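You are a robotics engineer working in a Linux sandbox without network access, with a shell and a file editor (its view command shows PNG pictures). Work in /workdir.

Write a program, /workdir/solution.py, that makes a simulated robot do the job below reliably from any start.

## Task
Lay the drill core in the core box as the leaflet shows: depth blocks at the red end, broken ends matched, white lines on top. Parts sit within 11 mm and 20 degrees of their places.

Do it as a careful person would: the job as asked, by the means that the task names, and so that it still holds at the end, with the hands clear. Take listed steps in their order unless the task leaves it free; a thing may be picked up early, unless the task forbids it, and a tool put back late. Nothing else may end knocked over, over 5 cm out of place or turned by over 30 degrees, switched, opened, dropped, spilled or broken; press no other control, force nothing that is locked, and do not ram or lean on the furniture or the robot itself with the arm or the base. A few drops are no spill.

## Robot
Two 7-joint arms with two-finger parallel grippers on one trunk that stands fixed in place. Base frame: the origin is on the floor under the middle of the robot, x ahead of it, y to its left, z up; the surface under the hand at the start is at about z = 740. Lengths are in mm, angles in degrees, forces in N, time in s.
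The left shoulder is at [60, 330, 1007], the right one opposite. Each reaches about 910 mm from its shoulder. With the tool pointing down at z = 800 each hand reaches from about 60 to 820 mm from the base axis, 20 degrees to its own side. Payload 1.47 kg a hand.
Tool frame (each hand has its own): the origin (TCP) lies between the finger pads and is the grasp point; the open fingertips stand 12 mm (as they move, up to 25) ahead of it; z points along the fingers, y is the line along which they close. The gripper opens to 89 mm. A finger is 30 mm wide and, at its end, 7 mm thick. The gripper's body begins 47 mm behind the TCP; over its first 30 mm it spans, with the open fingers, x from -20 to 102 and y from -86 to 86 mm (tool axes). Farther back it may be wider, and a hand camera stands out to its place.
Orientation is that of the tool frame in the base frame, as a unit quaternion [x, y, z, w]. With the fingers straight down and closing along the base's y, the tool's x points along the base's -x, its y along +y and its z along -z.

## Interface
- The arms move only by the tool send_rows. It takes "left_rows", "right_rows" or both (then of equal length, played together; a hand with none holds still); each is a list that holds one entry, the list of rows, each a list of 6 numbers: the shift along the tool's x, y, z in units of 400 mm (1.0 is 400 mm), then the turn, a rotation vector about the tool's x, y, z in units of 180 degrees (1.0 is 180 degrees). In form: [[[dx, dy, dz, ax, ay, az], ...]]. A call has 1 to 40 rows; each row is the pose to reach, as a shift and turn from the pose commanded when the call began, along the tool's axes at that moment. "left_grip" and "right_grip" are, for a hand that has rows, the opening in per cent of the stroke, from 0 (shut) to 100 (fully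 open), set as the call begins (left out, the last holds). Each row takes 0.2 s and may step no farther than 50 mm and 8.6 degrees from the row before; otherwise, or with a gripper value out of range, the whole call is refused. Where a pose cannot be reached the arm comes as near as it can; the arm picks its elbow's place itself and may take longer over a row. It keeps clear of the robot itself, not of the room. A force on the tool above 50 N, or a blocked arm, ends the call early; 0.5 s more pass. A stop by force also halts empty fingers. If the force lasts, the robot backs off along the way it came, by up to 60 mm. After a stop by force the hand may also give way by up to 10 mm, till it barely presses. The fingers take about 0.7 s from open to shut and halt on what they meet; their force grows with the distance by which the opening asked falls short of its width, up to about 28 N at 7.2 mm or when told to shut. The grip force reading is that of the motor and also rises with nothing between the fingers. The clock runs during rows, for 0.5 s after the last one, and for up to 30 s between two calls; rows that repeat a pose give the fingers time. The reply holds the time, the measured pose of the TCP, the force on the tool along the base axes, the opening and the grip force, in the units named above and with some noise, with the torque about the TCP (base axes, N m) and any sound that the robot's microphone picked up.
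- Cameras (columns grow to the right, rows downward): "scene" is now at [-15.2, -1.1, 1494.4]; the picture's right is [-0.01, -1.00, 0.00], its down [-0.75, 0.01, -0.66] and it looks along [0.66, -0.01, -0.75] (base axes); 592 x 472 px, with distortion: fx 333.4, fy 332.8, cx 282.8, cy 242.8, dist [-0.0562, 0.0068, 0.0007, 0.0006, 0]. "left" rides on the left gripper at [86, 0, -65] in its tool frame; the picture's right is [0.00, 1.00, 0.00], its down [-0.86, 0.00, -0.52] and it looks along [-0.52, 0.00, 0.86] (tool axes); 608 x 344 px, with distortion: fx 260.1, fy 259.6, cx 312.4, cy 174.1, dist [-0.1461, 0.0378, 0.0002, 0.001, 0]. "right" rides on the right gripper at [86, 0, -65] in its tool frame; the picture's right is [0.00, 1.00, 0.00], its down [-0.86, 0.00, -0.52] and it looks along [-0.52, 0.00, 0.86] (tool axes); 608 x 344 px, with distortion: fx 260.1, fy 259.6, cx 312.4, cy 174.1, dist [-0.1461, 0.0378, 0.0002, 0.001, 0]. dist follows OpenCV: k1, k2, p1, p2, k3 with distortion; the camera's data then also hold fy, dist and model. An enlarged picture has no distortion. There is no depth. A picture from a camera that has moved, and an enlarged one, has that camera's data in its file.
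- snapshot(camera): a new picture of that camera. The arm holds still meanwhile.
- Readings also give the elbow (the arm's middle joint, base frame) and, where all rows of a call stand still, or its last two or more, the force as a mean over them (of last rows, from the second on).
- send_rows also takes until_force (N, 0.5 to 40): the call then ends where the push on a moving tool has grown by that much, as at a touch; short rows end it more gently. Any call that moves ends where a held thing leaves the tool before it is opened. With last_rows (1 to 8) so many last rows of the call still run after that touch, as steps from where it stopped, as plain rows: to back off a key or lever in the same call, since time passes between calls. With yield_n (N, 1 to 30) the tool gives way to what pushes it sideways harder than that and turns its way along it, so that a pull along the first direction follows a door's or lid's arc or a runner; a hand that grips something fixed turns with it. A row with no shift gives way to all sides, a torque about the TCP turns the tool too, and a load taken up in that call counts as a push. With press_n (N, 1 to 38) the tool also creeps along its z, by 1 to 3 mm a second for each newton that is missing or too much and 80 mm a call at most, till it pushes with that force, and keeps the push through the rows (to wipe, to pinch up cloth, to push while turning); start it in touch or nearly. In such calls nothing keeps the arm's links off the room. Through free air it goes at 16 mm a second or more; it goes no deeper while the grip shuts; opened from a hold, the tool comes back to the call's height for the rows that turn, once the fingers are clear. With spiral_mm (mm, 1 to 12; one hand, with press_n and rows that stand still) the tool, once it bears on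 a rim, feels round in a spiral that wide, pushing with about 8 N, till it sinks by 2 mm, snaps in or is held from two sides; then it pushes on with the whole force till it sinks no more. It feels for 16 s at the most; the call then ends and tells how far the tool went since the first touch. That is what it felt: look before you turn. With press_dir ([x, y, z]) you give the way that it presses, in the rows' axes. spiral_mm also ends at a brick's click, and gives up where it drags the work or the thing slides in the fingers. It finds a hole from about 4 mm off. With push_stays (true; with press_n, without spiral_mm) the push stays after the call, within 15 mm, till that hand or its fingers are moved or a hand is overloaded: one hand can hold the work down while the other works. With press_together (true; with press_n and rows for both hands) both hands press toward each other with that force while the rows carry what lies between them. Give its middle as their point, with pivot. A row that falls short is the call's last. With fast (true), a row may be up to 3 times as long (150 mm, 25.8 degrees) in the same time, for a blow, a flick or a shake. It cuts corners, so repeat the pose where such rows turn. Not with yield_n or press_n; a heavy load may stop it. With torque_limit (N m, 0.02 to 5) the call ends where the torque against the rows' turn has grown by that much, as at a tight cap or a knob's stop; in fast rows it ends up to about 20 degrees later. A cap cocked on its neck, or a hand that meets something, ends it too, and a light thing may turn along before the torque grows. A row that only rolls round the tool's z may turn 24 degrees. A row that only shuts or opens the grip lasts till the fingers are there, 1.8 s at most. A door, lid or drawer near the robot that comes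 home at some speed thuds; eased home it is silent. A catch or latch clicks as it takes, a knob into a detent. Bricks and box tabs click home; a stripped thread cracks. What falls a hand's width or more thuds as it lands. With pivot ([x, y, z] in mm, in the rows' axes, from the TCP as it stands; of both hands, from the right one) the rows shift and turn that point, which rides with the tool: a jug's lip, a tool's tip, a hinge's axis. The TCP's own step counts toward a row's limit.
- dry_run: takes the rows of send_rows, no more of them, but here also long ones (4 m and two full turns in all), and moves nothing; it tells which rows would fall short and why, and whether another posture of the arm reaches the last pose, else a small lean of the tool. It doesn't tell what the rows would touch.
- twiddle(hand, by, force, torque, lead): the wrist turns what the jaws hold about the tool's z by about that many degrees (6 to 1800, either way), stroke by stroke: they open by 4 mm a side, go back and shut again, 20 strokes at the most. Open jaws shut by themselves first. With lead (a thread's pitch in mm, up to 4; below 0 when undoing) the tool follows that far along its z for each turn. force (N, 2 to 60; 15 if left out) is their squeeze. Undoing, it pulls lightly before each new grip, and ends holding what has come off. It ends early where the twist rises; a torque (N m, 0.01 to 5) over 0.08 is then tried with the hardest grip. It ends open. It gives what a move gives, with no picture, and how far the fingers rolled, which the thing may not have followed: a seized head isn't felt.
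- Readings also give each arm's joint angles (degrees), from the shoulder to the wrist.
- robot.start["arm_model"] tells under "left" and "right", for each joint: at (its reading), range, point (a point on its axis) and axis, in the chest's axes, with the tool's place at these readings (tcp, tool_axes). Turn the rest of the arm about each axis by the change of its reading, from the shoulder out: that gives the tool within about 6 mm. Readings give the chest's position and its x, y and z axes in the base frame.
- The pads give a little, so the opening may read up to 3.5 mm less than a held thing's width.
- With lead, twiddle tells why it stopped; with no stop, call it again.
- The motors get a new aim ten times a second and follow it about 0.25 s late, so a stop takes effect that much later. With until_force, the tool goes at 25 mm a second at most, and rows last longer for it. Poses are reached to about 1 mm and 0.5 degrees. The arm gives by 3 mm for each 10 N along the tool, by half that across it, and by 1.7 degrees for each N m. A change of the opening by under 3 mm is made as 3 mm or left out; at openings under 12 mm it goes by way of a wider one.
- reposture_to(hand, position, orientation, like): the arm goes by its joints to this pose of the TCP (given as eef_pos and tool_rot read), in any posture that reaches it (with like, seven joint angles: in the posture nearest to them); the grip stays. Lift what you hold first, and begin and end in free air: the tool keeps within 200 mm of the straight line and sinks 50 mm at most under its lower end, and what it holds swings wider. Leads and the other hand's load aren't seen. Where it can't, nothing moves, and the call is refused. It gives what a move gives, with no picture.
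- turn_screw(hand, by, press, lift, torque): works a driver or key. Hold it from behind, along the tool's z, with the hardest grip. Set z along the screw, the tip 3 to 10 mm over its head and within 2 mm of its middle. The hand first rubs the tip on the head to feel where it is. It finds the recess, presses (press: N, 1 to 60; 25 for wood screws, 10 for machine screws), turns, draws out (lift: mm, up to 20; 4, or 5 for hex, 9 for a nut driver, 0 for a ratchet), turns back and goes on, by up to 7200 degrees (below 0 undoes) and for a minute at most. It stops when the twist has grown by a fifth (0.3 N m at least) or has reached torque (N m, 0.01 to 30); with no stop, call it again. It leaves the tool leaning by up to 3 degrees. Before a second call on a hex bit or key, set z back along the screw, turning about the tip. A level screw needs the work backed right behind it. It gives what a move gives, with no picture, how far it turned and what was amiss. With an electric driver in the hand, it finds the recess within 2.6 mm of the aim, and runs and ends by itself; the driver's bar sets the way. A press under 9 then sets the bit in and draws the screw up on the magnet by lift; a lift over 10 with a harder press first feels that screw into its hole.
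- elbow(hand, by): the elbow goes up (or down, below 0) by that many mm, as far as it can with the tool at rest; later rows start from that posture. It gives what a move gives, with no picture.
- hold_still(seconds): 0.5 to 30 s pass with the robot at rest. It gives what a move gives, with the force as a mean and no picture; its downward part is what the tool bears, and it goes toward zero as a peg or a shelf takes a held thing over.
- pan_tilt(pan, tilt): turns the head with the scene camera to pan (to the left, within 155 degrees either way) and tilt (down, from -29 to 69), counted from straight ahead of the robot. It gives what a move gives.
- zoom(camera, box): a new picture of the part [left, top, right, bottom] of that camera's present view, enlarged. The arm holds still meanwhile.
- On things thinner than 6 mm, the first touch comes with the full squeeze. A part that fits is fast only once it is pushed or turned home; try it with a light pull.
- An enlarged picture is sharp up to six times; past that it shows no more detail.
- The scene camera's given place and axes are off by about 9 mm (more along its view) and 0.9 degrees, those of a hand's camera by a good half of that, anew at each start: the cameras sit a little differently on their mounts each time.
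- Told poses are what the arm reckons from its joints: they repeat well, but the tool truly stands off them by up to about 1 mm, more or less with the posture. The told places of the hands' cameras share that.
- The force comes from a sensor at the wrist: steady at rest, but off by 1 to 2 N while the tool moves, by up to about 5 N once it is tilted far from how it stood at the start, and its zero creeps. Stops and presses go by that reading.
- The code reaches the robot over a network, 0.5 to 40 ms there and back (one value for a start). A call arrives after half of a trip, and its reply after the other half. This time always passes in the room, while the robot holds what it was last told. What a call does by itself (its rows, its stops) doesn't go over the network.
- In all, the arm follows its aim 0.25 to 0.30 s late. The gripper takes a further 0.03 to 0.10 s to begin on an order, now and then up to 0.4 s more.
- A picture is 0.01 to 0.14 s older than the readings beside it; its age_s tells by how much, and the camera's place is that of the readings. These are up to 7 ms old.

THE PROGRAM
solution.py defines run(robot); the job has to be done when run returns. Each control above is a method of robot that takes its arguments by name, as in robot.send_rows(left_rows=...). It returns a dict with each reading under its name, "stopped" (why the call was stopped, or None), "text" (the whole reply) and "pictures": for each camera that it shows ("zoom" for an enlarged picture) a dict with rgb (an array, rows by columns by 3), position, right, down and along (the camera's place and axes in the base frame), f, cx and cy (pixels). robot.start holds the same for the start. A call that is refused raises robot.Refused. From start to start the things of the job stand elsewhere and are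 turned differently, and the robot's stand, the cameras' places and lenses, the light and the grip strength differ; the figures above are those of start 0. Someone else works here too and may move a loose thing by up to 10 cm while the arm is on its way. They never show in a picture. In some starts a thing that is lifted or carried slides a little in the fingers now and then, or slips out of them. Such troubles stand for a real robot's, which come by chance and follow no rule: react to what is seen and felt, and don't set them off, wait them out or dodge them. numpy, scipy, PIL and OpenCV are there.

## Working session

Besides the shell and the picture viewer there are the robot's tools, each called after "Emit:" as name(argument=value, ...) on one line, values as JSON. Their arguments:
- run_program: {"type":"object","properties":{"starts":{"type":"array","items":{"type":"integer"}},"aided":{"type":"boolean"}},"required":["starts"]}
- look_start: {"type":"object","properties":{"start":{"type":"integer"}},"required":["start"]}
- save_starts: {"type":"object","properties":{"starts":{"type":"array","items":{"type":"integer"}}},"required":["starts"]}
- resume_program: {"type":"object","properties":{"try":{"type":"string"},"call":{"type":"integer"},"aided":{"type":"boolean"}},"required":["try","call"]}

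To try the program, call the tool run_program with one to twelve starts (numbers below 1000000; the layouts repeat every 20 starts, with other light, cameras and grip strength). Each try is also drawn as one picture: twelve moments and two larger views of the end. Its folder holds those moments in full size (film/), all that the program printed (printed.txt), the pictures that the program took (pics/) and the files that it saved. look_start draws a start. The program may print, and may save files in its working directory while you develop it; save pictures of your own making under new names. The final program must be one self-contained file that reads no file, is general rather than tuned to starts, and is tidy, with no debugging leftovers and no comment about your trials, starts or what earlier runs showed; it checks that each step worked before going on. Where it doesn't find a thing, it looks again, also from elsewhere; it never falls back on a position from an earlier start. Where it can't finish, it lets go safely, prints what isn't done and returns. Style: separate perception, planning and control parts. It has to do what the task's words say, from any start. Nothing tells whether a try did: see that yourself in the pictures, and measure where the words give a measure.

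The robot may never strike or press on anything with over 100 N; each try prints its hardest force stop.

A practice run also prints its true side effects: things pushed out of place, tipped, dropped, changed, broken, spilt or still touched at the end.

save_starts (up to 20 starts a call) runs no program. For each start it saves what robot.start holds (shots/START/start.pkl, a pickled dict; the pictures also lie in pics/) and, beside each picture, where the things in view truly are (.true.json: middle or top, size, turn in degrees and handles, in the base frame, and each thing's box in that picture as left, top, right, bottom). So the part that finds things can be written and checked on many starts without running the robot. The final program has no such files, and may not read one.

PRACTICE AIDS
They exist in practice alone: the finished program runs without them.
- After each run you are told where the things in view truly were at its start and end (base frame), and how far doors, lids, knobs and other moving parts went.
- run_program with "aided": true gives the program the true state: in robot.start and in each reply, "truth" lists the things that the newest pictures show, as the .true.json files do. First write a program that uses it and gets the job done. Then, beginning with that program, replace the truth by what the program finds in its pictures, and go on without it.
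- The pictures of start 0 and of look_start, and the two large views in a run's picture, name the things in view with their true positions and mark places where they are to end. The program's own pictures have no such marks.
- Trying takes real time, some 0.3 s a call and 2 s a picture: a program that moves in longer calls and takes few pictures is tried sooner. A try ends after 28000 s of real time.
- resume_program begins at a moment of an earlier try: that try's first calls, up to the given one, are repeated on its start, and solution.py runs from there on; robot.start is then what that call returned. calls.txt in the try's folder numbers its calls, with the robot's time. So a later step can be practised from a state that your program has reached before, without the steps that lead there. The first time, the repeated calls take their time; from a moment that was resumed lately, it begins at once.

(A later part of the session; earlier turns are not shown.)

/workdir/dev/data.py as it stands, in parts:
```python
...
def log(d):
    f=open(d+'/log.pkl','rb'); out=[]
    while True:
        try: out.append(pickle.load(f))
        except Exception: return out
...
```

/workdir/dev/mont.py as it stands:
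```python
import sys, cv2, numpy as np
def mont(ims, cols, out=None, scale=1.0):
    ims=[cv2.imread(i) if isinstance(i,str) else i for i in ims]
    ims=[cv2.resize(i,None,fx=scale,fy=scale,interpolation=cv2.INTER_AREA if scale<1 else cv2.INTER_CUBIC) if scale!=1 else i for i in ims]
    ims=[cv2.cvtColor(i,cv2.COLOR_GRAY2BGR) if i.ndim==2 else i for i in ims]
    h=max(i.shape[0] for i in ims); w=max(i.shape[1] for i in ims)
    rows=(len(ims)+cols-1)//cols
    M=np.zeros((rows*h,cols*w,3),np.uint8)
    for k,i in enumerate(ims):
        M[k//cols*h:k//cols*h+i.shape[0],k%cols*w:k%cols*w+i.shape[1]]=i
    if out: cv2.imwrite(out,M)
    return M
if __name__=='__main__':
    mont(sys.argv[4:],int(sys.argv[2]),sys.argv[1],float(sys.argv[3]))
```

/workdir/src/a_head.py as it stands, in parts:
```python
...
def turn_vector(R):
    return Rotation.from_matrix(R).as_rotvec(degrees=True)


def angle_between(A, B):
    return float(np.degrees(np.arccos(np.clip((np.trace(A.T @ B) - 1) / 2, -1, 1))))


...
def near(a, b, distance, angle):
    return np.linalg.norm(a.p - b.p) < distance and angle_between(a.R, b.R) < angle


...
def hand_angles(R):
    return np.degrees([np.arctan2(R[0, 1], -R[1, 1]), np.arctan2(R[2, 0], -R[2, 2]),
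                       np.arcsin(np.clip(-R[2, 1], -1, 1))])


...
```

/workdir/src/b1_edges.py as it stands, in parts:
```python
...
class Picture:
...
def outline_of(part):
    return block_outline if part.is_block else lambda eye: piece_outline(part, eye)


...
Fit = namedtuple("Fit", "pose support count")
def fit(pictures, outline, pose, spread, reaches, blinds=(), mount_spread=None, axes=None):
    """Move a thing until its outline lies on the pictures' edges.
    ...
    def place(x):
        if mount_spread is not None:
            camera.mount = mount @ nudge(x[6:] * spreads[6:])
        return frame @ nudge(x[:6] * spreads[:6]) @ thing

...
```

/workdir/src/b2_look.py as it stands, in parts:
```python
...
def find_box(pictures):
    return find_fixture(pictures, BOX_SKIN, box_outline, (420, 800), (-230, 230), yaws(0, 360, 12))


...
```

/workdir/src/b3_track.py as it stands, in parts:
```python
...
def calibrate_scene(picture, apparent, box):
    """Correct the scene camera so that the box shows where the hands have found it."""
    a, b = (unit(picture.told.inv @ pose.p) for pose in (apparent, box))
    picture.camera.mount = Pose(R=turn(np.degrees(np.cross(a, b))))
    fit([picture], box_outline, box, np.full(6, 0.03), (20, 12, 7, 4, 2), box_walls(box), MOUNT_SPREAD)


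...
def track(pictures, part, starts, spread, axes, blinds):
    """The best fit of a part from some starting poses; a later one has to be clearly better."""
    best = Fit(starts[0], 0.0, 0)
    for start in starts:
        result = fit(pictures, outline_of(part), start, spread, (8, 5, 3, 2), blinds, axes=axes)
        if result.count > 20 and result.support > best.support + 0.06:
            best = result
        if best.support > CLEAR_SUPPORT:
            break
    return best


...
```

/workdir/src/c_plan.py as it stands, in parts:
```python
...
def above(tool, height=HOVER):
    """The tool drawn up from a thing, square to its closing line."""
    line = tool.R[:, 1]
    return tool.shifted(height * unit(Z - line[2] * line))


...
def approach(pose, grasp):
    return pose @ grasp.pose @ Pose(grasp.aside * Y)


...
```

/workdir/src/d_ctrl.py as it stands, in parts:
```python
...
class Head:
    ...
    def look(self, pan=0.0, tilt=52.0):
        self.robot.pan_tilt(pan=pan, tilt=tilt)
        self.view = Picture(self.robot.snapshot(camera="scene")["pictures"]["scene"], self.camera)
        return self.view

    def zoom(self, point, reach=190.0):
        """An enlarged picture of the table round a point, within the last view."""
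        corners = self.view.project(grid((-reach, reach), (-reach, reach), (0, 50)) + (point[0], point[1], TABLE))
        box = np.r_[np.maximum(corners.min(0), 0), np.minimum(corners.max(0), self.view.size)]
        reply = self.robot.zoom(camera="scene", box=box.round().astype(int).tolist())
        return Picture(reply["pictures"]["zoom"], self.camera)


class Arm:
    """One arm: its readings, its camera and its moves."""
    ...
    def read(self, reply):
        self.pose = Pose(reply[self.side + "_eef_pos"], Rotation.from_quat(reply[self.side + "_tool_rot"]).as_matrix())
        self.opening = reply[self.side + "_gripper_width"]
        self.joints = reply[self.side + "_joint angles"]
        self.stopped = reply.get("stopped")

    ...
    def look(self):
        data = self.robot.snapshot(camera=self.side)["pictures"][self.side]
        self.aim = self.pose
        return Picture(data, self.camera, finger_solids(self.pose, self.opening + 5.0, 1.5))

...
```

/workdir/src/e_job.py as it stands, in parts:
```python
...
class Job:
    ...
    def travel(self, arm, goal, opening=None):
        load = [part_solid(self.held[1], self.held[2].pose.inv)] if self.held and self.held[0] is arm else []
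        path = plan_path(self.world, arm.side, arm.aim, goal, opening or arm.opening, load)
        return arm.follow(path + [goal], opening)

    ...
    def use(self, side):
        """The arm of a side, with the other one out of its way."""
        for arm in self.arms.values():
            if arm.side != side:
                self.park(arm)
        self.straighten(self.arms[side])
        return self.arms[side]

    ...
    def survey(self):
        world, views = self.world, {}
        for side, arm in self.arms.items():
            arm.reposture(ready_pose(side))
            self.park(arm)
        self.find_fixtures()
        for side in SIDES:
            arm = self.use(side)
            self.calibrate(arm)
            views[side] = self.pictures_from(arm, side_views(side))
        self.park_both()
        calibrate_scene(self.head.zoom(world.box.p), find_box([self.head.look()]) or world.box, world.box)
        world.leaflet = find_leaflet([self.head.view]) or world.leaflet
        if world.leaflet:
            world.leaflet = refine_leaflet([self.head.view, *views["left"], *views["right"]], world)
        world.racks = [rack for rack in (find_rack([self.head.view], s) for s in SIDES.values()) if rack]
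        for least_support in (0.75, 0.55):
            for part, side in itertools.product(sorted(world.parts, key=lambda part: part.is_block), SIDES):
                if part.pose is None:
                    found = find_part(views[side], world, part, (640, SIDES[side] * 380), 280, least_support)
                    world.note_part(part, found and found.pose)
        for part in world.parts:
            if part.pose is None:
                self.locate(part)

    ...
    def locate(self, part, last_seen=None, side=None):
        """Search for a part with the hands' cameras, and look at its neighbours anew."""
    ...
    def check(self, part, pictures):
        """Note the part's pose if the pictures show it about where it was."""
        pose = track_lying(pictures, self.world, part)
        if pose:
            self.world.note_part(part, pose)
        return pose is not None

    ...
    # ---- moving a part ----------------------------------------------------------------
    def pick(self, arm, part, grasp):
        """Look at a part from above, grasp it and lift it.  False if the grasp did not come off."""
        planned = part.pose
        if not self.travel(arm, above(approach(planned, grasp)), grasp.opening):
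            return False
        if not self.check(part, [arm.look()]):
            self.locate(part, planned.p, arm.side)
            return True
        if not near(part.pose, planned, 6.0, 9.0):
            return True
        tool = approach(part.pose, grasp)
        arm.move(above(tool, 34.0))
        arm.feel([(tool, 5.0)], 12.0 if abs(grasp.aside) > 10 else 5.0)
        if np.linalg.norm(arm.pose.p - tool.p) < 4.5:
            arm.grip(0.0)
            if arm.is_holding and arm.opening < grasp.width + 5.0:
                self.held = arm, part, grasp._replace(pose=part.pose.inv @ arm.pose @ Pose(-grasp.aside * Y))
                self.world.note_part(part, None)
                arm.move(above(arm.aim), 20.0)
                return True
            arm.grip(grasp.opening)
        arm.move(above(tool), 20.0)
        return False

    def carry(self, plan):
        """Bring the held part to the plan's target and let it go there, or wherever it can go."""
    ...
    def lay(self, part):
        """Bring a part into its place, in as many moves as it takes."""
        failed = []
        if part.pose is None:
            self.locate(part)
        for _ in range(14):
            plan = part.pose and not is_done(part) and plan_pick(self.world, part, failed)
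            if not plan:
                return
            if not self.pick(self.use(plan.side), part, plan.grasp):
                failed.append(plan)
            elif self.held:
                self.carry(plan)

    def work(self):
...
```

View /workdir/v/a.png

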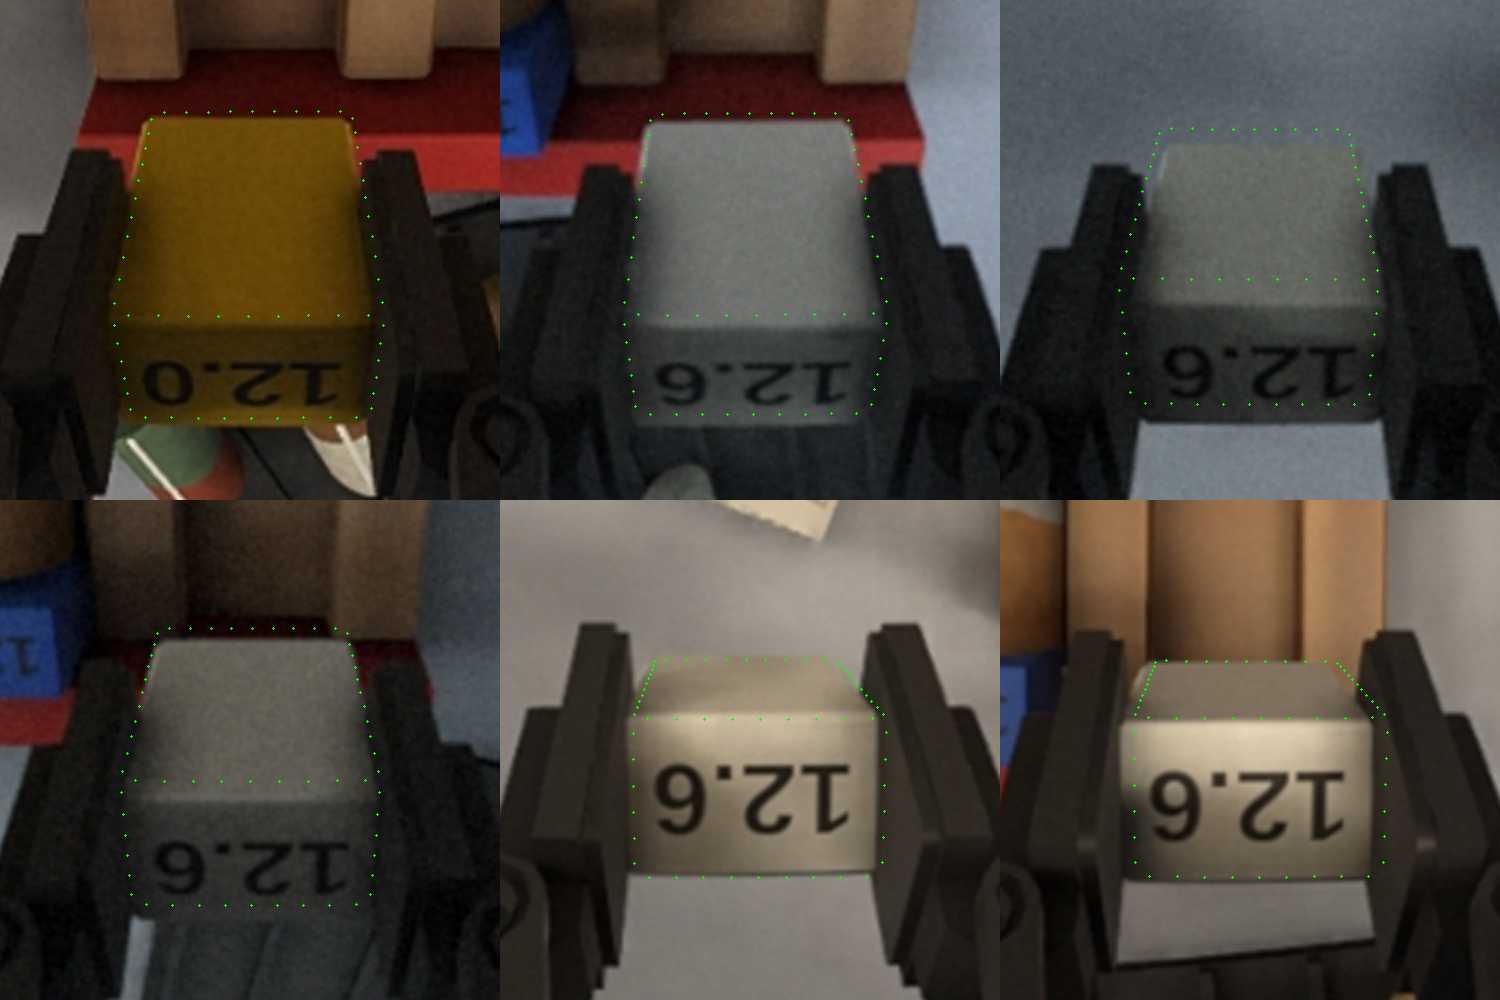

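```bash
cd /workdir && python - <<'EOF'
p='src/b3_track.py'; s=open(p).read()
s=s.replace('''    best = Fit(starts[0], 0.0, 0)
    for start in starts:
        result = fit(pictures, outline_of(part), start, spread, (8, 5, 3, 2), blinds, axes=axes)
        if result.count > 20 and result.support > best.support + 0.06:
            best = result
''','''    best, pixels_per_mm = Fit(starts[0], 0.0, 0), pictures[0].focal[0] / np.linalg.norm(pictures[0].eye - starts[0].p)
    reaches = np.geomspace(max(6.0, 5.5 * pixels_per_mm), 2.0, 5).round()
    for start in starts:
        result = fit(pictures, outline_of(part), start, spread, reaches, blinds, axes=axes)
        needed = 0.0 if angle_between(start.R, starts[0].R) < 1.0 else 0.66
        if result.count > 20 and result.support > max(needed, best.support + 0.06):
            best = result
''')
open(p,'w').write(s)
EOF
python dev/t_track.py
```

```text
79.04358100891113
('box', 0) 209 mean [-0.05  0.13  0.23 -0.01 -0.   -0.06] sd [0.71 0.93 0.54 0.02 0.02 0.21]
('held', False) 346 mean [ 0.05  0.07  0.86 -0.11 -0.01 -0.  ] sd [0.84 0.73 0.59 1.78 0.55 0.58]
('held', True) 109 mean [-0.45  0.07  0.13 -0.    0.14  0.05] sd [1.16 0.56 0.71 0.04 1.3  0.65]
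('hover', False) 184 mean [ 0.02  0.03  0.09  0.    0.   -0.16] sd [0.8  0.84 0.17 0.   0.   0.37]
('hover', True) 49 mean [-0.05  0.17  0.07 -0.    0.   -0.15] sd [0.84 0.89 0.08 0.   0.   0.65]
('laid', False) 175 mean [-0.02 -0.01  0.12 -0.   -0.   -0.11] sd [0.84 0.78 0.16 0.   0.   0.26]
('laid', True) 66 mean [-0.08  0.1   0.13 -0.    0.   -0.08] sd [0.84 0.76 0.08 0.   0.   0.33]
6
('runs/007_start1', 189, 'held', 'tan-green piece', array([-0.38,  0.71,  3.9 ,  2.89,  0.46,  0.66]))
('runs/007_start1', 191, 'held', 'tan-green piece', array([-1.35,  0.38,  4.93, -0.66, -0.01, -0.64]))
('runs/007_start1', 249, 'held', 'grey-cream piece', array([1.25, 0.25, 4.36, 0.26, 0.21, 0.28]))
('runs/007_start1', 251, 'held', 'grey-cream piece', array([ 0.74,  0.35,  4.44,  2.6 , -0.11,  0.46]))
('runs/008_start12', 257, 'held', 'cream-green piece', 'NONE')
('runs/008_start6', 160, 'held', 'white block', array([-4.71,  0.25, -1.59, -0.47, 12.12,  0.05]))
```

```bash
cd /workdir && python - <<'EOF'
p='src/e_job.py'; s=open(p).read()
s=s.replace('''        calibrate_scene(self.head.zoom(world.box.p), find_box([self.head.look()]) or world.box, world.box)
''','''        apparent = find_box([self.head.look()]) or world.box
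        calibrate_scene(self.head.zoom(world.box.p), apparent, world.box)
''')
a=s.index('    def pick(self'); b=s.index('        tool = approach(part.pose, grasp)')
s=s[:a]+'''    def lies_as_planned(self, arm, part):
        """Look at a part from above it, and seek it if it has gone."""
        planned = part.pose
        if self.check(part, [arm.look()]):
            return near(part.pose, planned, 6.0, 9.0)
        self.locate(part, planned.p, arm.side)
        return False

    def pick(self, arm, part, grasp):
        """Grasp a part from above it and lift it.  False if the grasp did not come off."""
'''+s[b:]
s=s.replace('''            if not self.pick(self.use(plan.side), part, plan.grasp):
                failed.append(plan)
            elif self.held:
                self.carry(plan)
''','''            arm = self.use(plan.side)
            arrived = self.travel(arm, above(approach(part.pose, plan.grasp)), plan.grasp.opening)
            if arrived and not self.lies_as_planned(arm, part):
                continue
            if arrived and self.pick(arm, part, plan.grasp):
                self.carry(plan)
            else:
                failed.append(plan)
''')
open(p,'w').write(s)
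EOF
cat > dev/tracer.py <<'EOF'


def _trace():
    import time
    np.set_printoptions(precision=1, suppress=True, linewidth=200)
    depth = [0]
    def fmt(v):
        if isinstance(v, Pose): return "<%s y%.0f t%.0f>" % (v.p, v.yaw, np.degrees(np.arccos(np.clip(v.R[2, 2], -1, 1))))
        if isinstance(v, Part): return v.name
        if isinstance(v, Arm): return v.side
        if isinstance(v, Transfer): return "T(%.0f %s %s w%.0f/%.0f a%d %s)" % (v.cost, v.side, hand_angles((v.target @ v.grasp.pose).R), v.grasp.width, v.grasp.opening, v.grasp.aside, "final" if v.final else fmt(v.target))
        if isinstance(v, Fit): return "F(%s %.2f %d)" % (fmt(v.pose), v.support, v.count)
        if isinstance(v, np.ndarray) and v.size < 5: return str(v)
        if isinstance(v, (bool, np.bool_, str, type(None))): return str(v)
        return "."
    def wrapf(name, f, enter):
        def g(*a, **k):
            args = " ".join(x for x in map(fmt, a) if x != ".")
            if enter: print("%s[%d t%.0f] %s %s" % ("  " * depth[0], _R[0]._n, _R[0].last["time_s"], name, args))
            depth[0] += enter; t0 = time.process_time()
            try: r = f(*a, **k)
            finally: depth[0] -= enter
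            if not enter: print("%s[%d] %s %s -> %s (%.1fs)" % ("  " * depth[0], _R[0]._n, name, args, fmt(r), time.process_time() - t0))
            elif r is not None: print("%s  -> %s" % ("  " * depth[0], fmt(r)))
            return r
        return g
    for n in ("find_fixtures", "calibrate", "locate", "inspect", "pick", "lower_into_box", "lower_onto", "let_go", "set_aside", "finish"):
        setattr(Job, n, wrapf(n, getattr(Job, n), 1))
    for n in ("find_box", "find_leaflet", "find_rack", "calibrate_hand", "refine_leaflet", "track_lying", "track_box", "plan_pick", "plan_release"):
        globals()[n] = wrapf(n, globals()[n], 0)
    fp = find_part
    def find_part2(*a, **k):
        t0 = time.process_time(); r = fp(*a, **k)
        if r or depth[0]: print("%s[%d] find_part %s -> %s (%.1fs)" % ("  " * depth[0], _R[0]._n, a[2].name, fmt(r), time.process_time() - t0))
        return r
    globals()["find_part"] = find_part2
    th = track_held
    def track_held2(picture, part, tool, grasp):
        r = th(picture, part, tool, grasp)
        e = r and grasp @ r.inv
        print("%s[%d] track_held %s" % ("  " * depth[0], _R[0]._n, "None" if r is None else "%s %s" % (e.p, turn_vector(e.R))))
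        return r
    globals()["track_held"] = track_held2
    fo = Arm.follow
    def follow(self, path, opening=None, **o):
        r = fo(self, path, opening, **o)
        if not r or (self.stopped): print("%s[%d] follow %s short by %s %.1fdeg: %s" % ("  " * depth[0], _R[0]._n, self.side, path[-1].p - self.pose.p, angle_between(path[-1].R, self.pose.R), str(self.stopped)[:70]))
        return r
    Arm.follow = follow
    rp = Arm.reposture
    def reposture(self, goal):
        j = np.array(self.joints); r = rp(self, goal); print("%s[%d] reposture %s %s %s -> %s" % ("  " * depth[0], _R[0]._n, self.side, r, j, np.array(self.joints))); return r
    Arm.reposture = reposture
    fin = Job.finish
    def finish(self):
        fin(self)
        for p in self.world.parts:
            print("END", p.name, p.laid and (p.laid.p - p.place.p, round(angle_between(p.laid.R, p.place.R), 1)), fmt(p.pose))
        print("time", _R[0].last["time_s"], "calls", _R[0]._n, "cpu %.0f" % time.process_time())
    Job.finish = finish
_R = []
_trace()
_run0 = run
def run(robot):
    _R.append(robot); robot.last = robot.start
    _run0(robot)
EOF
cat > build.sh <<'EOF'
#!/bin/bash
# usage: build.sh [final | extra dev files...]
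cd /workdir
S="src/a_head.py src/b1_edges.py src/b2_look.py src/b3_track.py src/c_plan.py src/d_ctrl.py src/e_job.py"
if [ "$1" = final ]; then cat $S > solution.py; else cat $S dev/tracer.py "$@" dev/logger.py > solution.py; fi
python -c "import ast;ast.parse(open('solution.py').read());import solution" && wc -l solution.py
EOF
chmod +x build.sh; tail -c 200 src/e_job.py | od -c | tail -3; ./build.sh
```

```text
0000260   s   e       "   T   h   e       c   o   r   e       i   s    
0000300   l   a   i   d   .   "   )  \n
0000310
1703 solution.py
```

Emit:
run_program(starts=[0], aided=true)

```text
start 0: the program ran to its end; ended at 621 s after 325 calls; force stops 0; side effects: none; picture: runs/012_start0/film.png
truly, at the start (base frame, mm): core box middle [618.0, -37.0, 765.0], turned -103.0 degrees; yellow depth block middle [767.0, 300.0, 763.0], turned -76.0 degrees; core piece middle [569.0, -442.0, 764.0], turned -89.0 degrees; core piece middle [539.0, 428.0, 764.0], turned 86.0 degrees; core piece middle [636.0, -317.0, 764.0], turned -89.0 degrees; core piece middle [600.0, 306.0, 764.0], turned -94.0 degrees; blue depth block middle [758.0, -298.0, 763.0], turned -75.0 degrees; core piece middle [496.0, -311.0, 764.0], turned 91.0 degrees; core piece middle [530.0, 308.0, 764.0], turned -94.0 degrees; core piece middle [639.0, -438.0, 764.0], turned -89.0 degrees; core piece middle [669.0, 292.0, 764.0], turned 86.0 degrees; white depth block middle [777.0, 376.0, 763.0], turned -122.0 degrees; core piece middle [679.0, 416.0, 764.0], turned -94.0 degrees; core piece middle [566.0, -317.0, 764.0], turned -89.0 degrees; core piece middle [609.0, 423.0, 764.0], turned 86.0 degrees; core piece middle [499.0, -436.0, 764.0], turned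 -89.0 degrees
truly, at the end (base frame, mm): core box middle [618.0, -37.0, 765.0], turned -103.0 degrees; yellow depth block middle [713.0, 97.0, 775.0], turned -103.0 degrees; core piece middle [702.0, 50.0, 770.0], turned -103.0 degrees; core piece middle [686.0, -19.0, 770.0], turned -103.0 degrees; core piece middle [667.0, -102.0, 770.0], turned -103.0 degrees; core piece middle [653.0, -166.0, 770.0], turned -103.0 degrees; blue depth block middle [652.0, 113.0, 775.0], turned -103.0 degrees; core piece middle [639.0, 55.0, 770.0], turned -103.0 degrees; core piece middle [626.0, -7.0, 770.0], turned -103.0 degrees; core piece middle [607.0, -84.0, 770.0], turned -103.0 degrees; core piece middle [591.0, -159.0, 770.0], turned -102.0 degrees; white depth block middle [592.0, 126.0, 775.0], turned -103.0 degrees; core piece middle [581.0, 77.0, 770.0], turned -103.0 degrees; core piece middle [565.0, 5.0, 770.0], turned -103.0 degrees; core piece middle [549.0, -61.0, 770.0], turned -103.0 degrees; core piece middle [533.0, -134.0, 770.0], turned -103.0 degrees
The core is laid.
```

```bash
cd /workdir && wc -l runs/012_start0/out.txt && cut -c1-190 runs/012_start0/out.txt | head -110; tail -22 runs/012_start0/out.txt | cut -c1-190
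```

```text
285 runs/012_start0/out.txt
[1] reposture left True [  61.4  -25.8  -23.   119.4   -9.9   84.7 -138.6] -> [ -4.5  -0.6  -6.6 115.4  -0.3  65.3 -11. ]
[3] reposture right True [  75.6  -41.2  -41.2  120.1  -25.8   92.9 -139.1] -> [-10.4  -0.7  -0.6 115.6  -0.2  65.1 -10.8]
[4 t11] find_fixtures 
  [6] find_box  -> <[618.5 -46.3 740. ] y-102 t0> (0.3s)
  [6] find_leaflet  -> <[781.1  -9.6 740. ] y4 t0> (0.1s)
  [6] find_rack  -> <[591.5 345.6 740. ] y86 t0> (0.1s)
  [6] find_rack  -> <[ 565.8 -381.1  740. ] y92 t0> (0.1s)
[6 t12] calibrate left
  [14] calibrate_hand <[618.5 -46.3 740. ] y-102 t0> -> <[617.2 -36.4 739.5] y-103 t0> (0.1s)
[19 t36] calibrate right
  [27] calibrate_hand <[617.2 -36.4 740. ] y-103 t0> -> <[618.9 -36.7 740. ] y-103 t0> (0.1s)
[34] find_box  -> <[616.  -46.6 740. ] y-102 t0> (0.3s)
[35] find_leaflet  -> <[787.3  -3.2 740. ] y2 t0> (0.1s)
[35] refine_leaflet  -> <[786.1  -2.  740. ] y2 t0> (0.4s)
[35] find_rack  -> <[600.5 361.6 740. ] y86 t0> (0.1s)
[35] find_rack  -> <[ 562.5 -375.1  740. ] y91 t0> (0.1s)
[35] find_part brown-tan piece -> F(<[ 568.9 -437.7  766.1] y-89 t0> 0.87 186) (1.0s)
[35] find_part tan-red piece -> F(<[539.1 429.3 764.6] y85 t1> 0.93 175) (1.0s)
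[35] find_part red-cream piece -> F(<[ 636.3 -312.9  765.6] y-89 t0> 0.92 224) (1.1s)
[35] find_part cream-brown piece -> F(<[599.  299.7 765.1] y-95 t0> 0.96 224) (0.9s)
[35] find_part brown-grey piece -> F(<[ 496.4 -315.9  765.7] y91 t1> 0.89 224) (1.0s)
[35] find_part grey-tan piece -> F(<[529.1 305.4 764.9] y-95 t0> 0.95 224) (1.0s)
[35] find_part tan-green piece -> F(<[ 638.8 -436.6  765.6] y-89 t0> 0.91 237) (1.0s)
[35] find_part green-red piece -> F(<[668.8 294.4 765.2] y85 t0> 0.91 224) (0.8s)
[35] find_part red-grey piece -> F(<[678.6 418.2 765.2] y-95 t0> 0.88 227) (1.0s)
[35] find_part grey-cream piece -> F(<[ 566.4 -314.4  765.7] y-89 t0> 0.94 224) (0.7s)
[35] find_part cream-green piece -> F(<[608.8 423.4 765. ] y85 t0> 0.88 241) (1.0s)
[35] find_part yellow block -> F(<[766.4 299.6 764.3] y-77 t0> 0.95 136) (0.4s)
[35] find_part white block -> F(<[776.5 375.3 764.4] y-123 t1> 0.82 139) (0.4s)
[35] find_part green-black piece -> F(<[581.2 450.3 767. ] y177 t125> 0.56 60) (2.8s)
[35] find_part blue block -> F(<[ 758.1 -298.   764.6] y-77 t2> 0.70 116) (0.7s)
[35] plan_pick yellow block -> T(34 left [-103.   10.   -0.] w36/58 a0 final) (0.1s)
[37] track_lying yellow block -> <[766.5 299.8 763.1] y-76 t0> (0.1s)
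[37 t94] pick left yellow block
  -> True
[43] track_held [-0.4 -0.9 -0.9] [-0.  0.  0.]
[43] track_box  -> <[616.3 -37.  739.9] y-103 t0> (0.0s)
[43 t103] lower_into_box 
  [45] follow left short by [-0.7  0.4 -3.4] 0.1deg: stopped in row 21 (left hand): the force on the tool changed by as muc
  -> True
[45 t109] let_go 
  [49] track_lying yellow block -> <[711.4  97.  775. ] y-103 t0> (0.0s)
[49] plan_pick brown-tan piece -> T(23 right [77.1 20.   0. ] w35/57 a0 final) (0.0s)
[52] track_lying brown-tan piece -> <[ 569.2 -439.   763.7] y-89 t0> (0.0s)
[52 t122] pick right brown-tan piece
  -> True
[58] track_held [-0.3  0.   1.1] [ 0. -0. -0.]
[58] track_box  -> <[618.2 -36.9 740.7] y-103 t0> (0.0s)
[58 t132] lower_into_box 
  [58] track_lying yellow block -> <[713.3  96.8 775.2] y-103 t0> (0.1s)
  [60] follow right short by [ 0.   0.1 -8. ] 0.3deg: stopped in row 18 (right hand): the force on the tool changed by as mu
  -> True
[60 t137] let_go 
  [64] track_lying brown-tan piece -> <[703.   53.7 769.6] y-103 t0> (0.0s)
[64] plan_pick tan-red piece -> T(50 left [-103.   10.   -0.] w35/57 a0 final) (0.0s)
[67] track_lying tan-red piece -> <[538.3 429.8 763.6] y85 t0> (0.0s)
[67 t150] pick left tan-red piece
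  -> True
[74] track_held [-0.4 -1.1  0.8] [ 0. -0. -0.]
[74] track_box  -> <[616.3 -36.7 740. ] y-103 t0> (0.0s)
[74 t163] lower_into_box 
  [74] track_lying brown-tan piece -> None (0.1s)
  [76] follow left short by [ 0.1  0.8 -6.3] 0.2deg: stopped in row 19 (left hand): the force on the tool changed by as muc
  -> True
[76 t169] let_go 
  [80] track_lying tan-red piece -> <[684.5 -21.2 769.6] y-103 t0> (0.0s)
[80] plan_pick red-cream piece -> T(2 right [77.  0.  0.] w35/57 a0 final) (0.1s)
[82] reposture left True [-99.5  15.3  94.5 114.8 -16.5  67.2   1.6] -> [-31.1  -0.4  19.9 115.2   0.1  65.4 -11.3]
[85] track_lying red-cream piece -> <[ 636.3 -313.3  763.8] y-89 t0> (0.0s)
[85 t185] pick right red-cream piece
  -> True
[91] track_held [-0.4  0.3  0.9] [-0.  0. -0.]
[91] track_box  -> <[618.1 -36.1 740.7] y-103 t0> (0.0s)
[91 t195] lower_into_box 
  [91] track_lying tan-red piece -> <[685.8 -20.6 769.7] y-103 t0> (0.0s)
  [93] follow right short by [-0.3  0.5 -6.9] 0.3deg: stopped in row 18 (right hand): the force on the tool changed by as mu
  -> True
[93 t200] let_go 
  [97] track_lying red-cream piece -> <[667.8 -98.9 769.7] y-103 t0> (0.0s)
[97] plan_pick cream-brown piece -> T(0 left [-58.1   0.    0. ] w35/57 a0 <[400.    0.  757.4] y122 t0>) (0.3s)
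[98] follow right short by [-1.3  1.3  2.4] 0.5deg: None
[102] track_lying cream-brown piece -> <[598.9 300.6 763.8] y-95 t0> (0.0s)
[102 t215] pick left cream-brown piece
  -> True
[108] track_held [1.2 0.5 0.4] [ 0. -0.  0.]
[108 t227] lower_onto <[400.    0.  757.4] y122 t0>
  [110] follow left short by [  0.2  -0.2 -11.2] 0.3deg: stopped in row 13 (left hand): the force on the tool changed by as muc
  -> True
[110 t231] let_go 
  [114] track_lying cream-brown piece -> <[399.5  -0.  757.5] y122 t0> (0.0s)
[114] plan_pick cream-brown piece -> T(2 right [76.9  0.   0. ] w35/57 a0 final) (0.0s)
[115] follow left short by [ 3.2 -0.3  0.5] 0.5deg: None
[119] track_lying cream-brown piece -> <[401.4   0.1 757.7] y122 t0> (0.0s)
[119 t247] pick right cream-brown piece
  -> True
[125] track_held [-0.9 -0.3  0.9] [ 0. -0.  0.]
[125] track_box  -> <[618.3 -35.5 740.5] y-103 t0> (0.0s)
[125 t259] lower_into_box 
  [125] track_lying red-cream piece -> <[667.9 -98.4 769.7] y-103 t0> (0.0s)
  [127] follow right short by [-0.3 -0.5 -7.2] 0.2deg: stopped in row 17 (right hand): the force on the tool changed by as mu
  -> True
[127 t264] let_go 
  [131] track_lying cream-brown piece -> <[ 651.6 -172.1  769.6] y-103 t0> (0.0s)
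[131] plan_pick blue block -> T(8 right [31.9  0.  -0. ] w36/58 a0 <[400.   0. 763.] y-148 t0>) (0.4s)
[133] reposture right True [-59.6  -0.9  48.1 115.6   0.7  64.7 -11.8] -> [-59.5  -1.1  48.1 115.7   0.9  64.8 -11.9]
[135] track_lying blue block -> <[ 758.7 -298.7  763.3] y-75 t0> (0.0s)
[135 t277] pick right blue block
  -> True
[141] track_held [ 0.1 -0.1 -0.5] [ 0. -0. -0.]
[141 t287] lower_onto <[400.   0. 763.] y-148 t0>
  [325] track_lying red-grey piece -> <[581.7  81.  769.4] y-103 t0> (0.0s)
  [325] track_lying grey-cream piece -> <[565.1   7.7 769.3] y-103 t0> (0.0s)
  [325] track_lying cream-green piece -> <[548.5 -62.2 769.4] y-103 t0> (0.0s)
  [325] track_lying green-black piece -> <[ 531.2 -137.6  769.4] y-103 t0> (0.0s)
[325 t621] finish 
END yellow block (array([0.3, 0.1, 0.2]), 0.3) <[714.4  97.9 775.2] y-103 t0>
END brown-tan piece (array([-0.9, -0.2,  0.2]), 0.0) <[704.3  54.8 769.6] y-103 t0>
END tan-red piece (array([-1.5, -0. ,  0.3]), 0.2) <[687.3 -20.1 769.7] y-103 t0>
END red-cream piece (array([-1.7,  0. ,  0.3]), 0.1) <[669.5 -98.7 769.7] y-103 t0>
END cream-brown piece (array([-0.1,  0.7,  0.2]), 0.3) <[ 653.3 -172.5  769.6] y-103 t0>
END blue block (array([-0.9, -0. ,  0.1]), 0.0) <[653.7 113.1 775.1] y-103 t0>
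END brown-grey piece (array([-0.5, -0.1,  0.3]), 0.3) <[641.3  59.  769.7] y-103 t0>
END grey-tan piece (array([-3.3,  0.8,  0.4]), 0.3) <[626.7  -8.6 769.8] y-103 t0>
END tan-green piece (array([-2.7, -0. ,  0.3]), 0.0) <[608.9 -82.8 769.7] y-103 t0>
END green-red piece (array([-1.2,  0.9,  0.1]), 0.5) <[ 591.9 -161.9  769.5] y-102 t0>
END white block (array([-0. , -0.3,  0.1]), 0.1) <[592.3 126.2 775.1] y-103 t0>
END red-grey piece (array([-3. ,  0.2,  0.5]), 0.5) <[582.7  82.1 769.9] y-103 t0>
END grey-cream piece (array([-1.4,  0.7,  0.3]), 0.2) <[566.1   7.  769.7] y-103 t0>
END cream-green piece (array([-1.9, -0.1,  0.3]), 0.4) <[549.5 -61.7 769.7] y-103 t0>
END green-black piece (array([-0.1,  0.3,  0.2]), 0.1) <[ 532.6 -137.8  769.6] y-103 t0>
time 621.0 calls 325 cpu 46
The core is laid.
```

View /workdir/runs/012_start0/film.png

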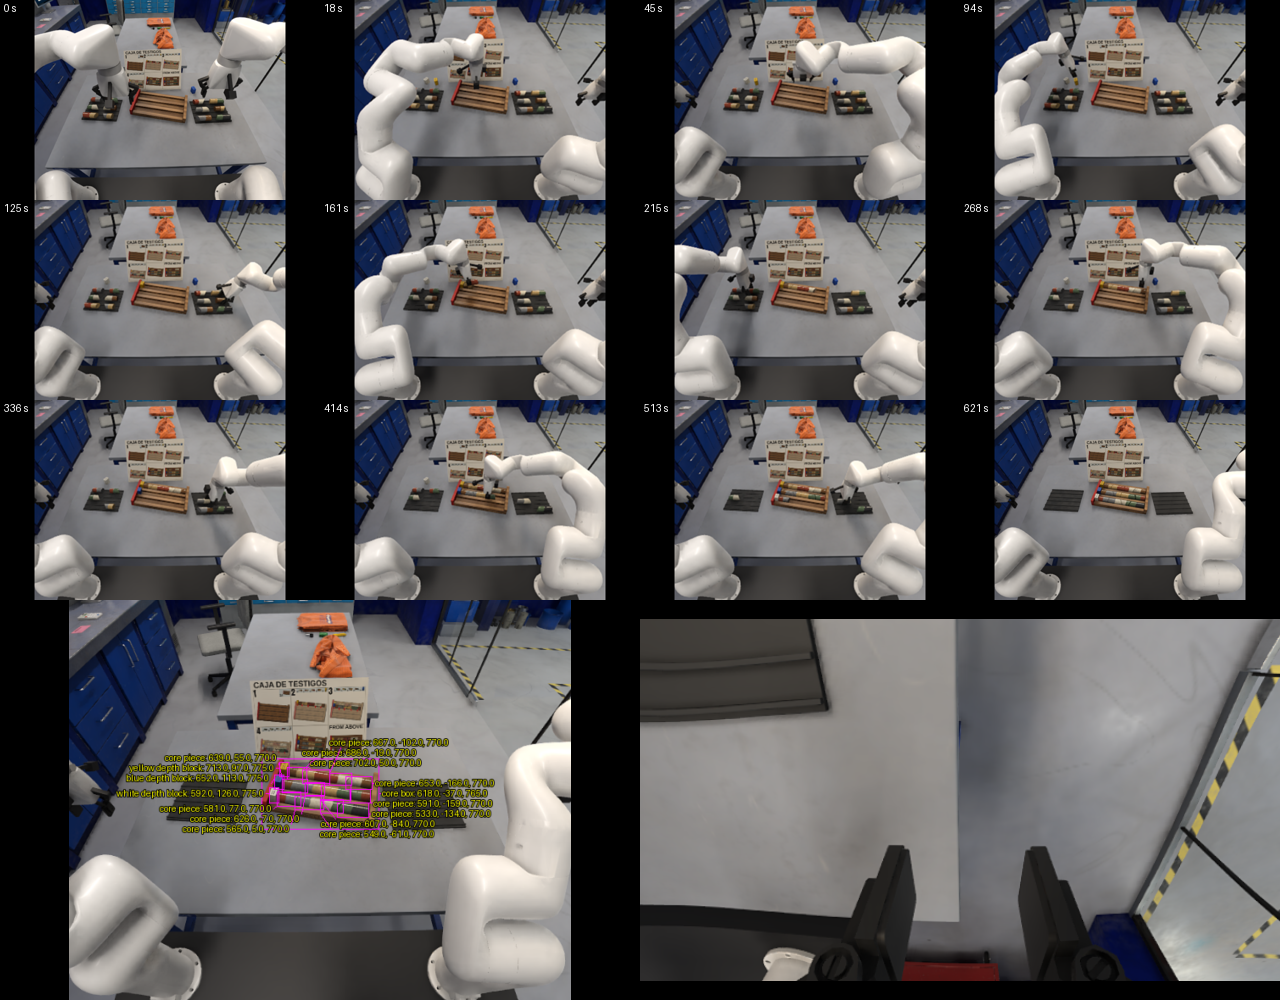

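```bash
cd /workdir && cut -c1-170 runs/012_start0/out.txt | sed -n '111,265p' | grep -v -E "stopped in row|-> True|track_box|let_go|lower_"
```

```text
  [147] track_lying blue block -> <[400.9   0.4 763.3] y-148 t0> (0.0s)
[147] plan_pick blue block -> T(14 left [-103.1    0.    -0. ] w36/58 a0 final) (0.1s)
[149] reposture right True [-45.5  -0.9  34.4 115.4   0.2  65.2 -11.2] -> [-45.6  -0.7  34.3 115.5   0.6  65.1 -11.7]
[152] track_lying blue block -> <[399.    0.5 763.1] y-148 t0> (0.0s)
[152 t308] pick left blue block
[158] track_held [-0.9 -1.4  0.4] [0. 0. 0.]
  [164] track_lying blue block -> <[650.6 112.7 775.1] y-103 t0> (0.0s)
[164] plan_pick brown-grey piece -> T(7 right [77.  0.  0.] w35/57 a0 final) (0.0s)
[167] track_lying brown-grey piece -> <[ 496.5 -316.5  763.7] y91 t0> (0.0s)
[167 t336] pick right brown-grey piece
[174] track_held [-0.4  0.2  1.3] [ 0. -0. -0.]
  [174] track_lying blue block -> <[652.6 113.  775.1] y-103 t0> (0.0s)
  [180] track_lying brown-grey piece -> <[640.2  58.9 769.7] y-103 t0> (0.0s)
[180] plan_pick grey-tan piece -> T(2 left [-102.9    0.    -0. ] w35/57 a0 final) (0.0s)
[183] track_lying grey-tan piece -> <[529.1 305.7 763.5] y-95 t0> (0.0s)
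[183 t366] pick left grey-tan piece
[189] track_held [ 0.1 -1.2  0.8] [-0. -0. -0.]
  [189] track_lying brown-grey piece -> None (0.1s)
  [195] track_lying grey-tan piece -> <[624.1  -9.3 769.4] y-103 t0> (0.0s)
[195] plan_pick tan-green piece -> T(1 right [77.1  0.   0. ] w35/57 a0 final) (0.0s)
[198] reposture right True [-90.6  -4.6  77.8 115.8   5.   65.1 -15. ] -> [-53.4  -0.6  42.1 115.3   0.6  65.4 -11.6]
[200] track_lying tan-green piece -> <[ 639.  -437.6  763.8] y-89 t0> (0.0s)
[200 t399] pick right tan-green piece
[206] track_held [-0.5 -0.5  1.2] [0. 0. 0.]
  [206] track_lying grey-tan piece -> <[625.6  -8.9 769.8] y-103 t0> (0.0s)
  [212] track_lying tan-green piece -> <[607.7 -83.1 769.7] y-103 t0> (0.0s)
[212] plan_pick green-red piece -> T(21 left [-103.   10.   -0.] w35/57 a0 final) (0.0s)
[215] track_lying green-red piece -> <[668.7 295.7 763.5] y85 t0> (0.0s)
[215 t426] pick left green-red piece
[222] track_held [-0.9 -0.8  0.9] [-0.  0.  0.]
  [222] track_lying tan-green piece -> None (0.1s)
  [228] track_lying green-red piece -> <[ 589.3 -162.4  769.5] y-102 t0> (0.0s)
[228] plan_pick white block -> T(27 left [77.1 10.  -0. ] w36/58 a0 final) (0.1s)
[229] follow left short by [-3.5  0.8  2.7] 0.5deg: None
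[229] plan_pick white block -> T(35 left [77.1 20.  -0. ] w36/58 a0 final) (0.1s)
[231] track_lying white block -> <[776.7 376.4 763. ] y-122 t0> (0.0s)
[231 t456] pick left white block
[237] track_held [-0.7 -0.9  0.1] [-0.  0. -0.]
  [243] track_lying white block -> <[590.5 126.6 775.1] y-103 t0> (0.0s)
[243] plan_pick red-grey piece -> T(2 left [-103.    0.   -0.] w35/57 a0 final) (0.0s)
[246] track_lying red-grey piece -> <[678.4 418.3 763.6] y-95 t0> (0.0s)
[246 t482] pick left red-grey piece
[252] track_held [ 0.5 -0.5  0.7] [-0. -0.  0.]
  [252] track_lying white block -> None (0.1s)
  [258] track_lying red-grey piece -> <[580.5  79.8 769.6] y-103 t0> (0.0s)
[258] plan_pick grey-cream piece -> T(1 right [77.  0.  0.] w35/57 a0 final) (0.0s)
[261] track_lying grey-cream piece -> <[ 566.2 -314.9  763.9] y-89 t0> (0.0s)
[261 t510] pick right grey-cream piece
[267] track_held [-0.7  0.1  1.1] [-0. -0.  0.]
  [267] track_lying red-grey piece -> <[582.4  80.9 769.9] y-104 t0> (0.0s)
  [273] track_lying grey-cream piece -> <[565.5   5.9 769.7] y-103 t0> (0.0s)
[273] plan_pick cream-green piece -> T(30 left [-103.    0.   -0.] w35/57 a0 final) (0.0s)
[276] track_lying cream-green piece -> <[608.4 424.5 763.4] y85 t0> (0.0s)
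[276 t537] pick left cream-green piece
[282] follow left short by [ 1.2 -0.7 -3. ] 0.5deg: None
[283] track_held [-0.4 -0.9  0.7] [-0. -0. -0.]
  [283] track_lying grey-cream piece -> None (0.1s)
  [291] track_lying cream-green piece -> <[547.8 -63.4 772.9] y-103 t0> (0.0s)
[291] plan_pick green-black piece -> T(36 left [-58.1   0.   30. ] w35/57 a0 <[400.    0.  757.4] y122 t90>) (2.2s)
[293] track_lying green-black piece -> None (0.1s)
[293 t568] locate green-black piece [581.2 450.3 767. ] left
  [297] find_part green-black piece -> None (0.1s)
  [299] find_part green-black piece -> None (0.5s)
  [300] find_part green-black piece -> None (0.1s)
  [301] find_part green-black piece -> F(<[ 495.2 -438.1  766.9] y-88 t1> 0.84 114) (1.0s)
  [302] find_part green-black piece -> None (0.3s)
  [303] find_part green-black piece -> None (0.3s)
  [304] find_part green-black piece -> None (0.1s)
  [308] find_part green-black piece -> F(<[ 499.1 -440.1  764.1] y-89 t0> 0.77 240) (2.2s)
  [308] track_lying green-black piece -> <[ 499.1 -440.1  763.9] y-89 t0> (0.0s)
[308] plan_pick green-black piece -> T(1 right [76.9  0.   0. ] w35/57 a0 final) (0.0s)
[311] track_lying green-black piece -> <[ 499.5 -441.   763.9] y-89 t0> (0.0s)
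[311 t599] pick right green-black piece
[317] track_held [-0.8  0.1  1.2] [-0. -0.  0.]
  [317] track_lying cream-green piece -> <[549.5 -61.7 769.7] y-103 t0> (0.0s)
  [323] track_lying green-black piece -> <[ 532.6 -137.8  769.6] y-103 t0> (0.0s)
[323 t617] inspect 
  [325] track_lying yellow block -> <[713.   97.6 775. ] y-103 t0> (0.1s)
  [325] track_lying brown-tan piece -> <[704.   54.8 769.3] y-103 t0> (0.1s)
  [325] track_lying tan-red piece -> <[686.1 -20.9 769.3] y-103 t0> (0.1s)
  [325] track_lying red-cream piece -> <[668.3 -99.  769.3] y-104 t0> (0.0s)
  [325] track_lying cream-brown piece -> <[ 651.8 -172.   769.4] y-104 t0> (0.0s)
  [325] track_lying blue block -> <[652.1 113.3 775. ] y-103 t0> (0.0s)
  [325] track_lying brown-grey piece -> <[640.6  59.9 769.3] y-103 t0> (0.1s)
  [325] track_lying grey-tan piece -> <[625.4  -9.2 769.4] y-103 t0> (0.0s)
  [325] track_lying tan-green piece -> <[607.5 -82.7 769.3] y-103 t0> (0.0s)
  [325] track_lying green-red piece -> <[ 590.4 -162.8  769.4] y-103 t0> (0.0s)
  [325] track_lying white block -> <[591.1 126.5 775. ] y-103 t0> (0.0s)
  [325] track_lying red-grey piece -> <[581.7  81.  769.4] y-103 t0> (0.0s)
  [325] track_lying grey-cream piece -> <[565.1   7.7 769.3] y-103 t0> (0.0s)
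```

```bash
cd /workdir && cat > dev/show.py <<'EOF'
from data import *
d=sys.argv[1]; L=log(d)
for rng in sys.argv[2:]:
    a,b=(rng.split('-')*2)[:2] if '-' not in rng else rng.split('-')
    for n in range(int(a),int(b)+1):
        name,kw,r=L[n]
        side='left' if 'left_rows' in kw or kw.get('hand')=='left' or kw.get('camera')=='left' else 'right'
        rows=kw.get(side+'_rows')
        print(n,name,side,len(rows[0]) if rows else '',{k:(round(v,1) if isinstance(v,float) else v) for k,v in kw.items() if 'rows' not in k and k not in('position','orientation','like')},end=' ')
        if side+'_eef_pos' in r: print('t%.1f'%r['time_s'],r[side+'_eef_pos'],'w',r[side+'_gripper_width'],'F',r[side+'_wrist_force'],'q',np.round(r[side+'_joint angles']).astype(int).tolist(),str(r['stopped'] or '')[:60],end='')
        extra=[l for l in r.get('text','').split('\n') if not l.startswith(('left_','right_','time_s','chest','head')) and 'stopped' not in l and name!='snapshot']
        print(' |',' '.join(extra)[:200])
EOF
python dev/show.py runs/012_start0 97-100 114-117 228-231 280-292
```

```text
97 snapshot right  {'camera': 'right'}  | 
98 send_rows right 19 {} t208.8 [441.3, -611.3, 897.6] w 42.8 F [0.2, -0.2, -0.3] q [-35, 5, -2, 122, 1, 52, -37]  | right joints allow a turn about the tool's z of: [210.0, -140.0]
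99 send_rows right 4 {} t210.1 [441.1, -610.8, 937.9] w 42.8 F [0.3, -0.1, -0.2] q [-35, 2, -2, 119, 0, 59, -37]  | right joints allow a turn about the tool's z of: [210.0, -130.0]
100 send_rows right 4 {} t211.4 [440.1, -609.0, 900.0] w 42.8 F [0.1, -0.2, -0.3] q [-34, 5, -2, 123, 0, 52, -36]  | right joints allow a turn about the tool's z of: [210.0, -140.0]
114 snapshot left  {'camera': 'left'}  | 
115 send_rows left 21 {} t239.9 [436.8, 610.3, 899.5] w 42.8 F [-0.5, 0.1, 0.3] q [-42, 5, 6, 123, -1, 53, -36]  | left joints allow a turn about the tool's z of: [140.0, -210.0]
116 send_rows left 4 {} t241.2 [437.2, 609.1, 940.1] w 42.8 F [-0.2, 0.0, 0.2] q [-42, 2, 6, 119, 0, 59, -36]  | left joints allow a turn about the tool's z of: [140.0, -210.0]
117 send_rows left 4 {} t242.6 [440.0, 609.1, 899.8] w 42.8 F [0.0, 0.2, 0.2] q [-42, 5, 5, 123, 0, 52, -36]  | left joints allow a turn about the tool's z of: [140.0, -210.0]
228 snapshot left  {'camera': 'left'}  | 
229 send_rows left 24 {'left_grip': 65.3} t454.4 [776.1, 366.0, 854.3] w 57.6 F [-0.2, -0.1, 0.5] q [2, 55, -4, 54, -6, 66, 59]  | left joints allow a turn about the tool's z of: [250.0, -130.0]
230 send_rows left 4 {'left_grip': 65.3} t455.9 [770.8, 364.1, 858.8] w 57.6 F [0.1, -0.2, 0.5] q [8, 48, -10, 69, -13, 54, 66]  | left joints allow a turn about the tool's z of: [260.0, -130.0]
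231 snapshot left  {'camera': 'left'}  | 
280 send_rows left 6 {} t543.6 [607.3, 410.7, 852.8] w 35.6 F [-0.1, -0.1, -1.1] q [-4, 23, -5, 106, 2, 51, 75]  | left joints allow a turn about the tool's z of: [290.0, -130.0]
281 send_rows left 23 {} t548.8 [557.3, 9.9, 859.2] w 35.2 F [0.0, 0.0, -0.7] q [8, 33, 30, 95, -19, 57, -33]  | left joints allow a turn about the tool's z of: [160.0, -250.0]
282 send_rows left 5 {} t550.3 [549.5, -52.2, 860.8] w 35.2 F [-0.1, 0.0, -0.7] q [12, 40, 34, 85, -24, 62, -51]  | left joints allow a turn about the tool's z of: [140.0, -250.0]
283 snapshot left  {'camera': 'left'}  | 
284 send_rows left 3 {} t551.6 [550.6, -53.1, 834.1] w 35.2 F [0.0, 0.0, -0.6] q [13, 42, 33, 86, -25, 59, -50]  | left joints allow a turn about the tool's z of: [140.0, -260.0]
285 send_rows left 21 {'until_force': 3.0} t555.2 [551.0, -49.0, 794.4] w 35.2 F [-0.2, -0.2, -1.3] q [14, 45, 31, 88, -27, 55, -50] stopped in row 15 (left hand): the force on the tool changed | left joints allow a turn about the tool's z of: [140.0, -270.0]
286 send_rows left 2 {} t556.2 [551.2, -50.4, 795.6] w 35.2 F [0.1, -0.4, -0.8] q [14, 45, 31, 88, -27, 55, -50]  | left joints allow a turn about the tool's z of: [140.0, -260.0]
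287 send_rows left 8 {'until_force': 5.0} t557.8 [551.5, -50.4, 794.3] w 35.2 F [0.1, 0.0, 0.7] q [14, 45, 31, 88, -27, 55, -50] stopped in row 5 (left hand): the force on the tool changed  | left joints allow a turn about the tool's z of: [140.0, -260.0]
288 send_rows left 1 {'left_grip': 41.6} t559.0 [551.4, -50.3, 794.3] w 36.8 F [0.3, 0.0, 0.6] q [14, 45, 31, 88, -27, 54, -49]  | left joints allow a turn about the tool's z of: [140.0, -260.0]
289 send_rows left 1 {'left_grip': 48.6} t560.0 [551.4, -50.3, 794.3] w 42.8 F [0.3, 0.1, 0.6] q [14, 45, 31, 88, -27, 54, -49]  | left joints allow a turn about the tool's z of: [140.0, -260.0]
290 send_rows left 6 {} t561.7 [550.6, -50.8, 862.4] w 42.8 F [0.2, -0.2, 0.7] q [13, 39, 34, 86, -24, 62, -51]  | left joints allow a turn about the tool's z of: [140.0, -250.0]
291 snapshot left  {'camera': 'left'}  | 
292 send_rows left 18 {'left_grip': 64.0} t568.1 [583.1, 459.2, 858.8] w 56.8 F [0.0, -0.1, 0.6] q [-21, 26, 7, 100, -1, 62, -16]  | left joints allow a turn about the tool's z of: [190.0, -200.0]
```

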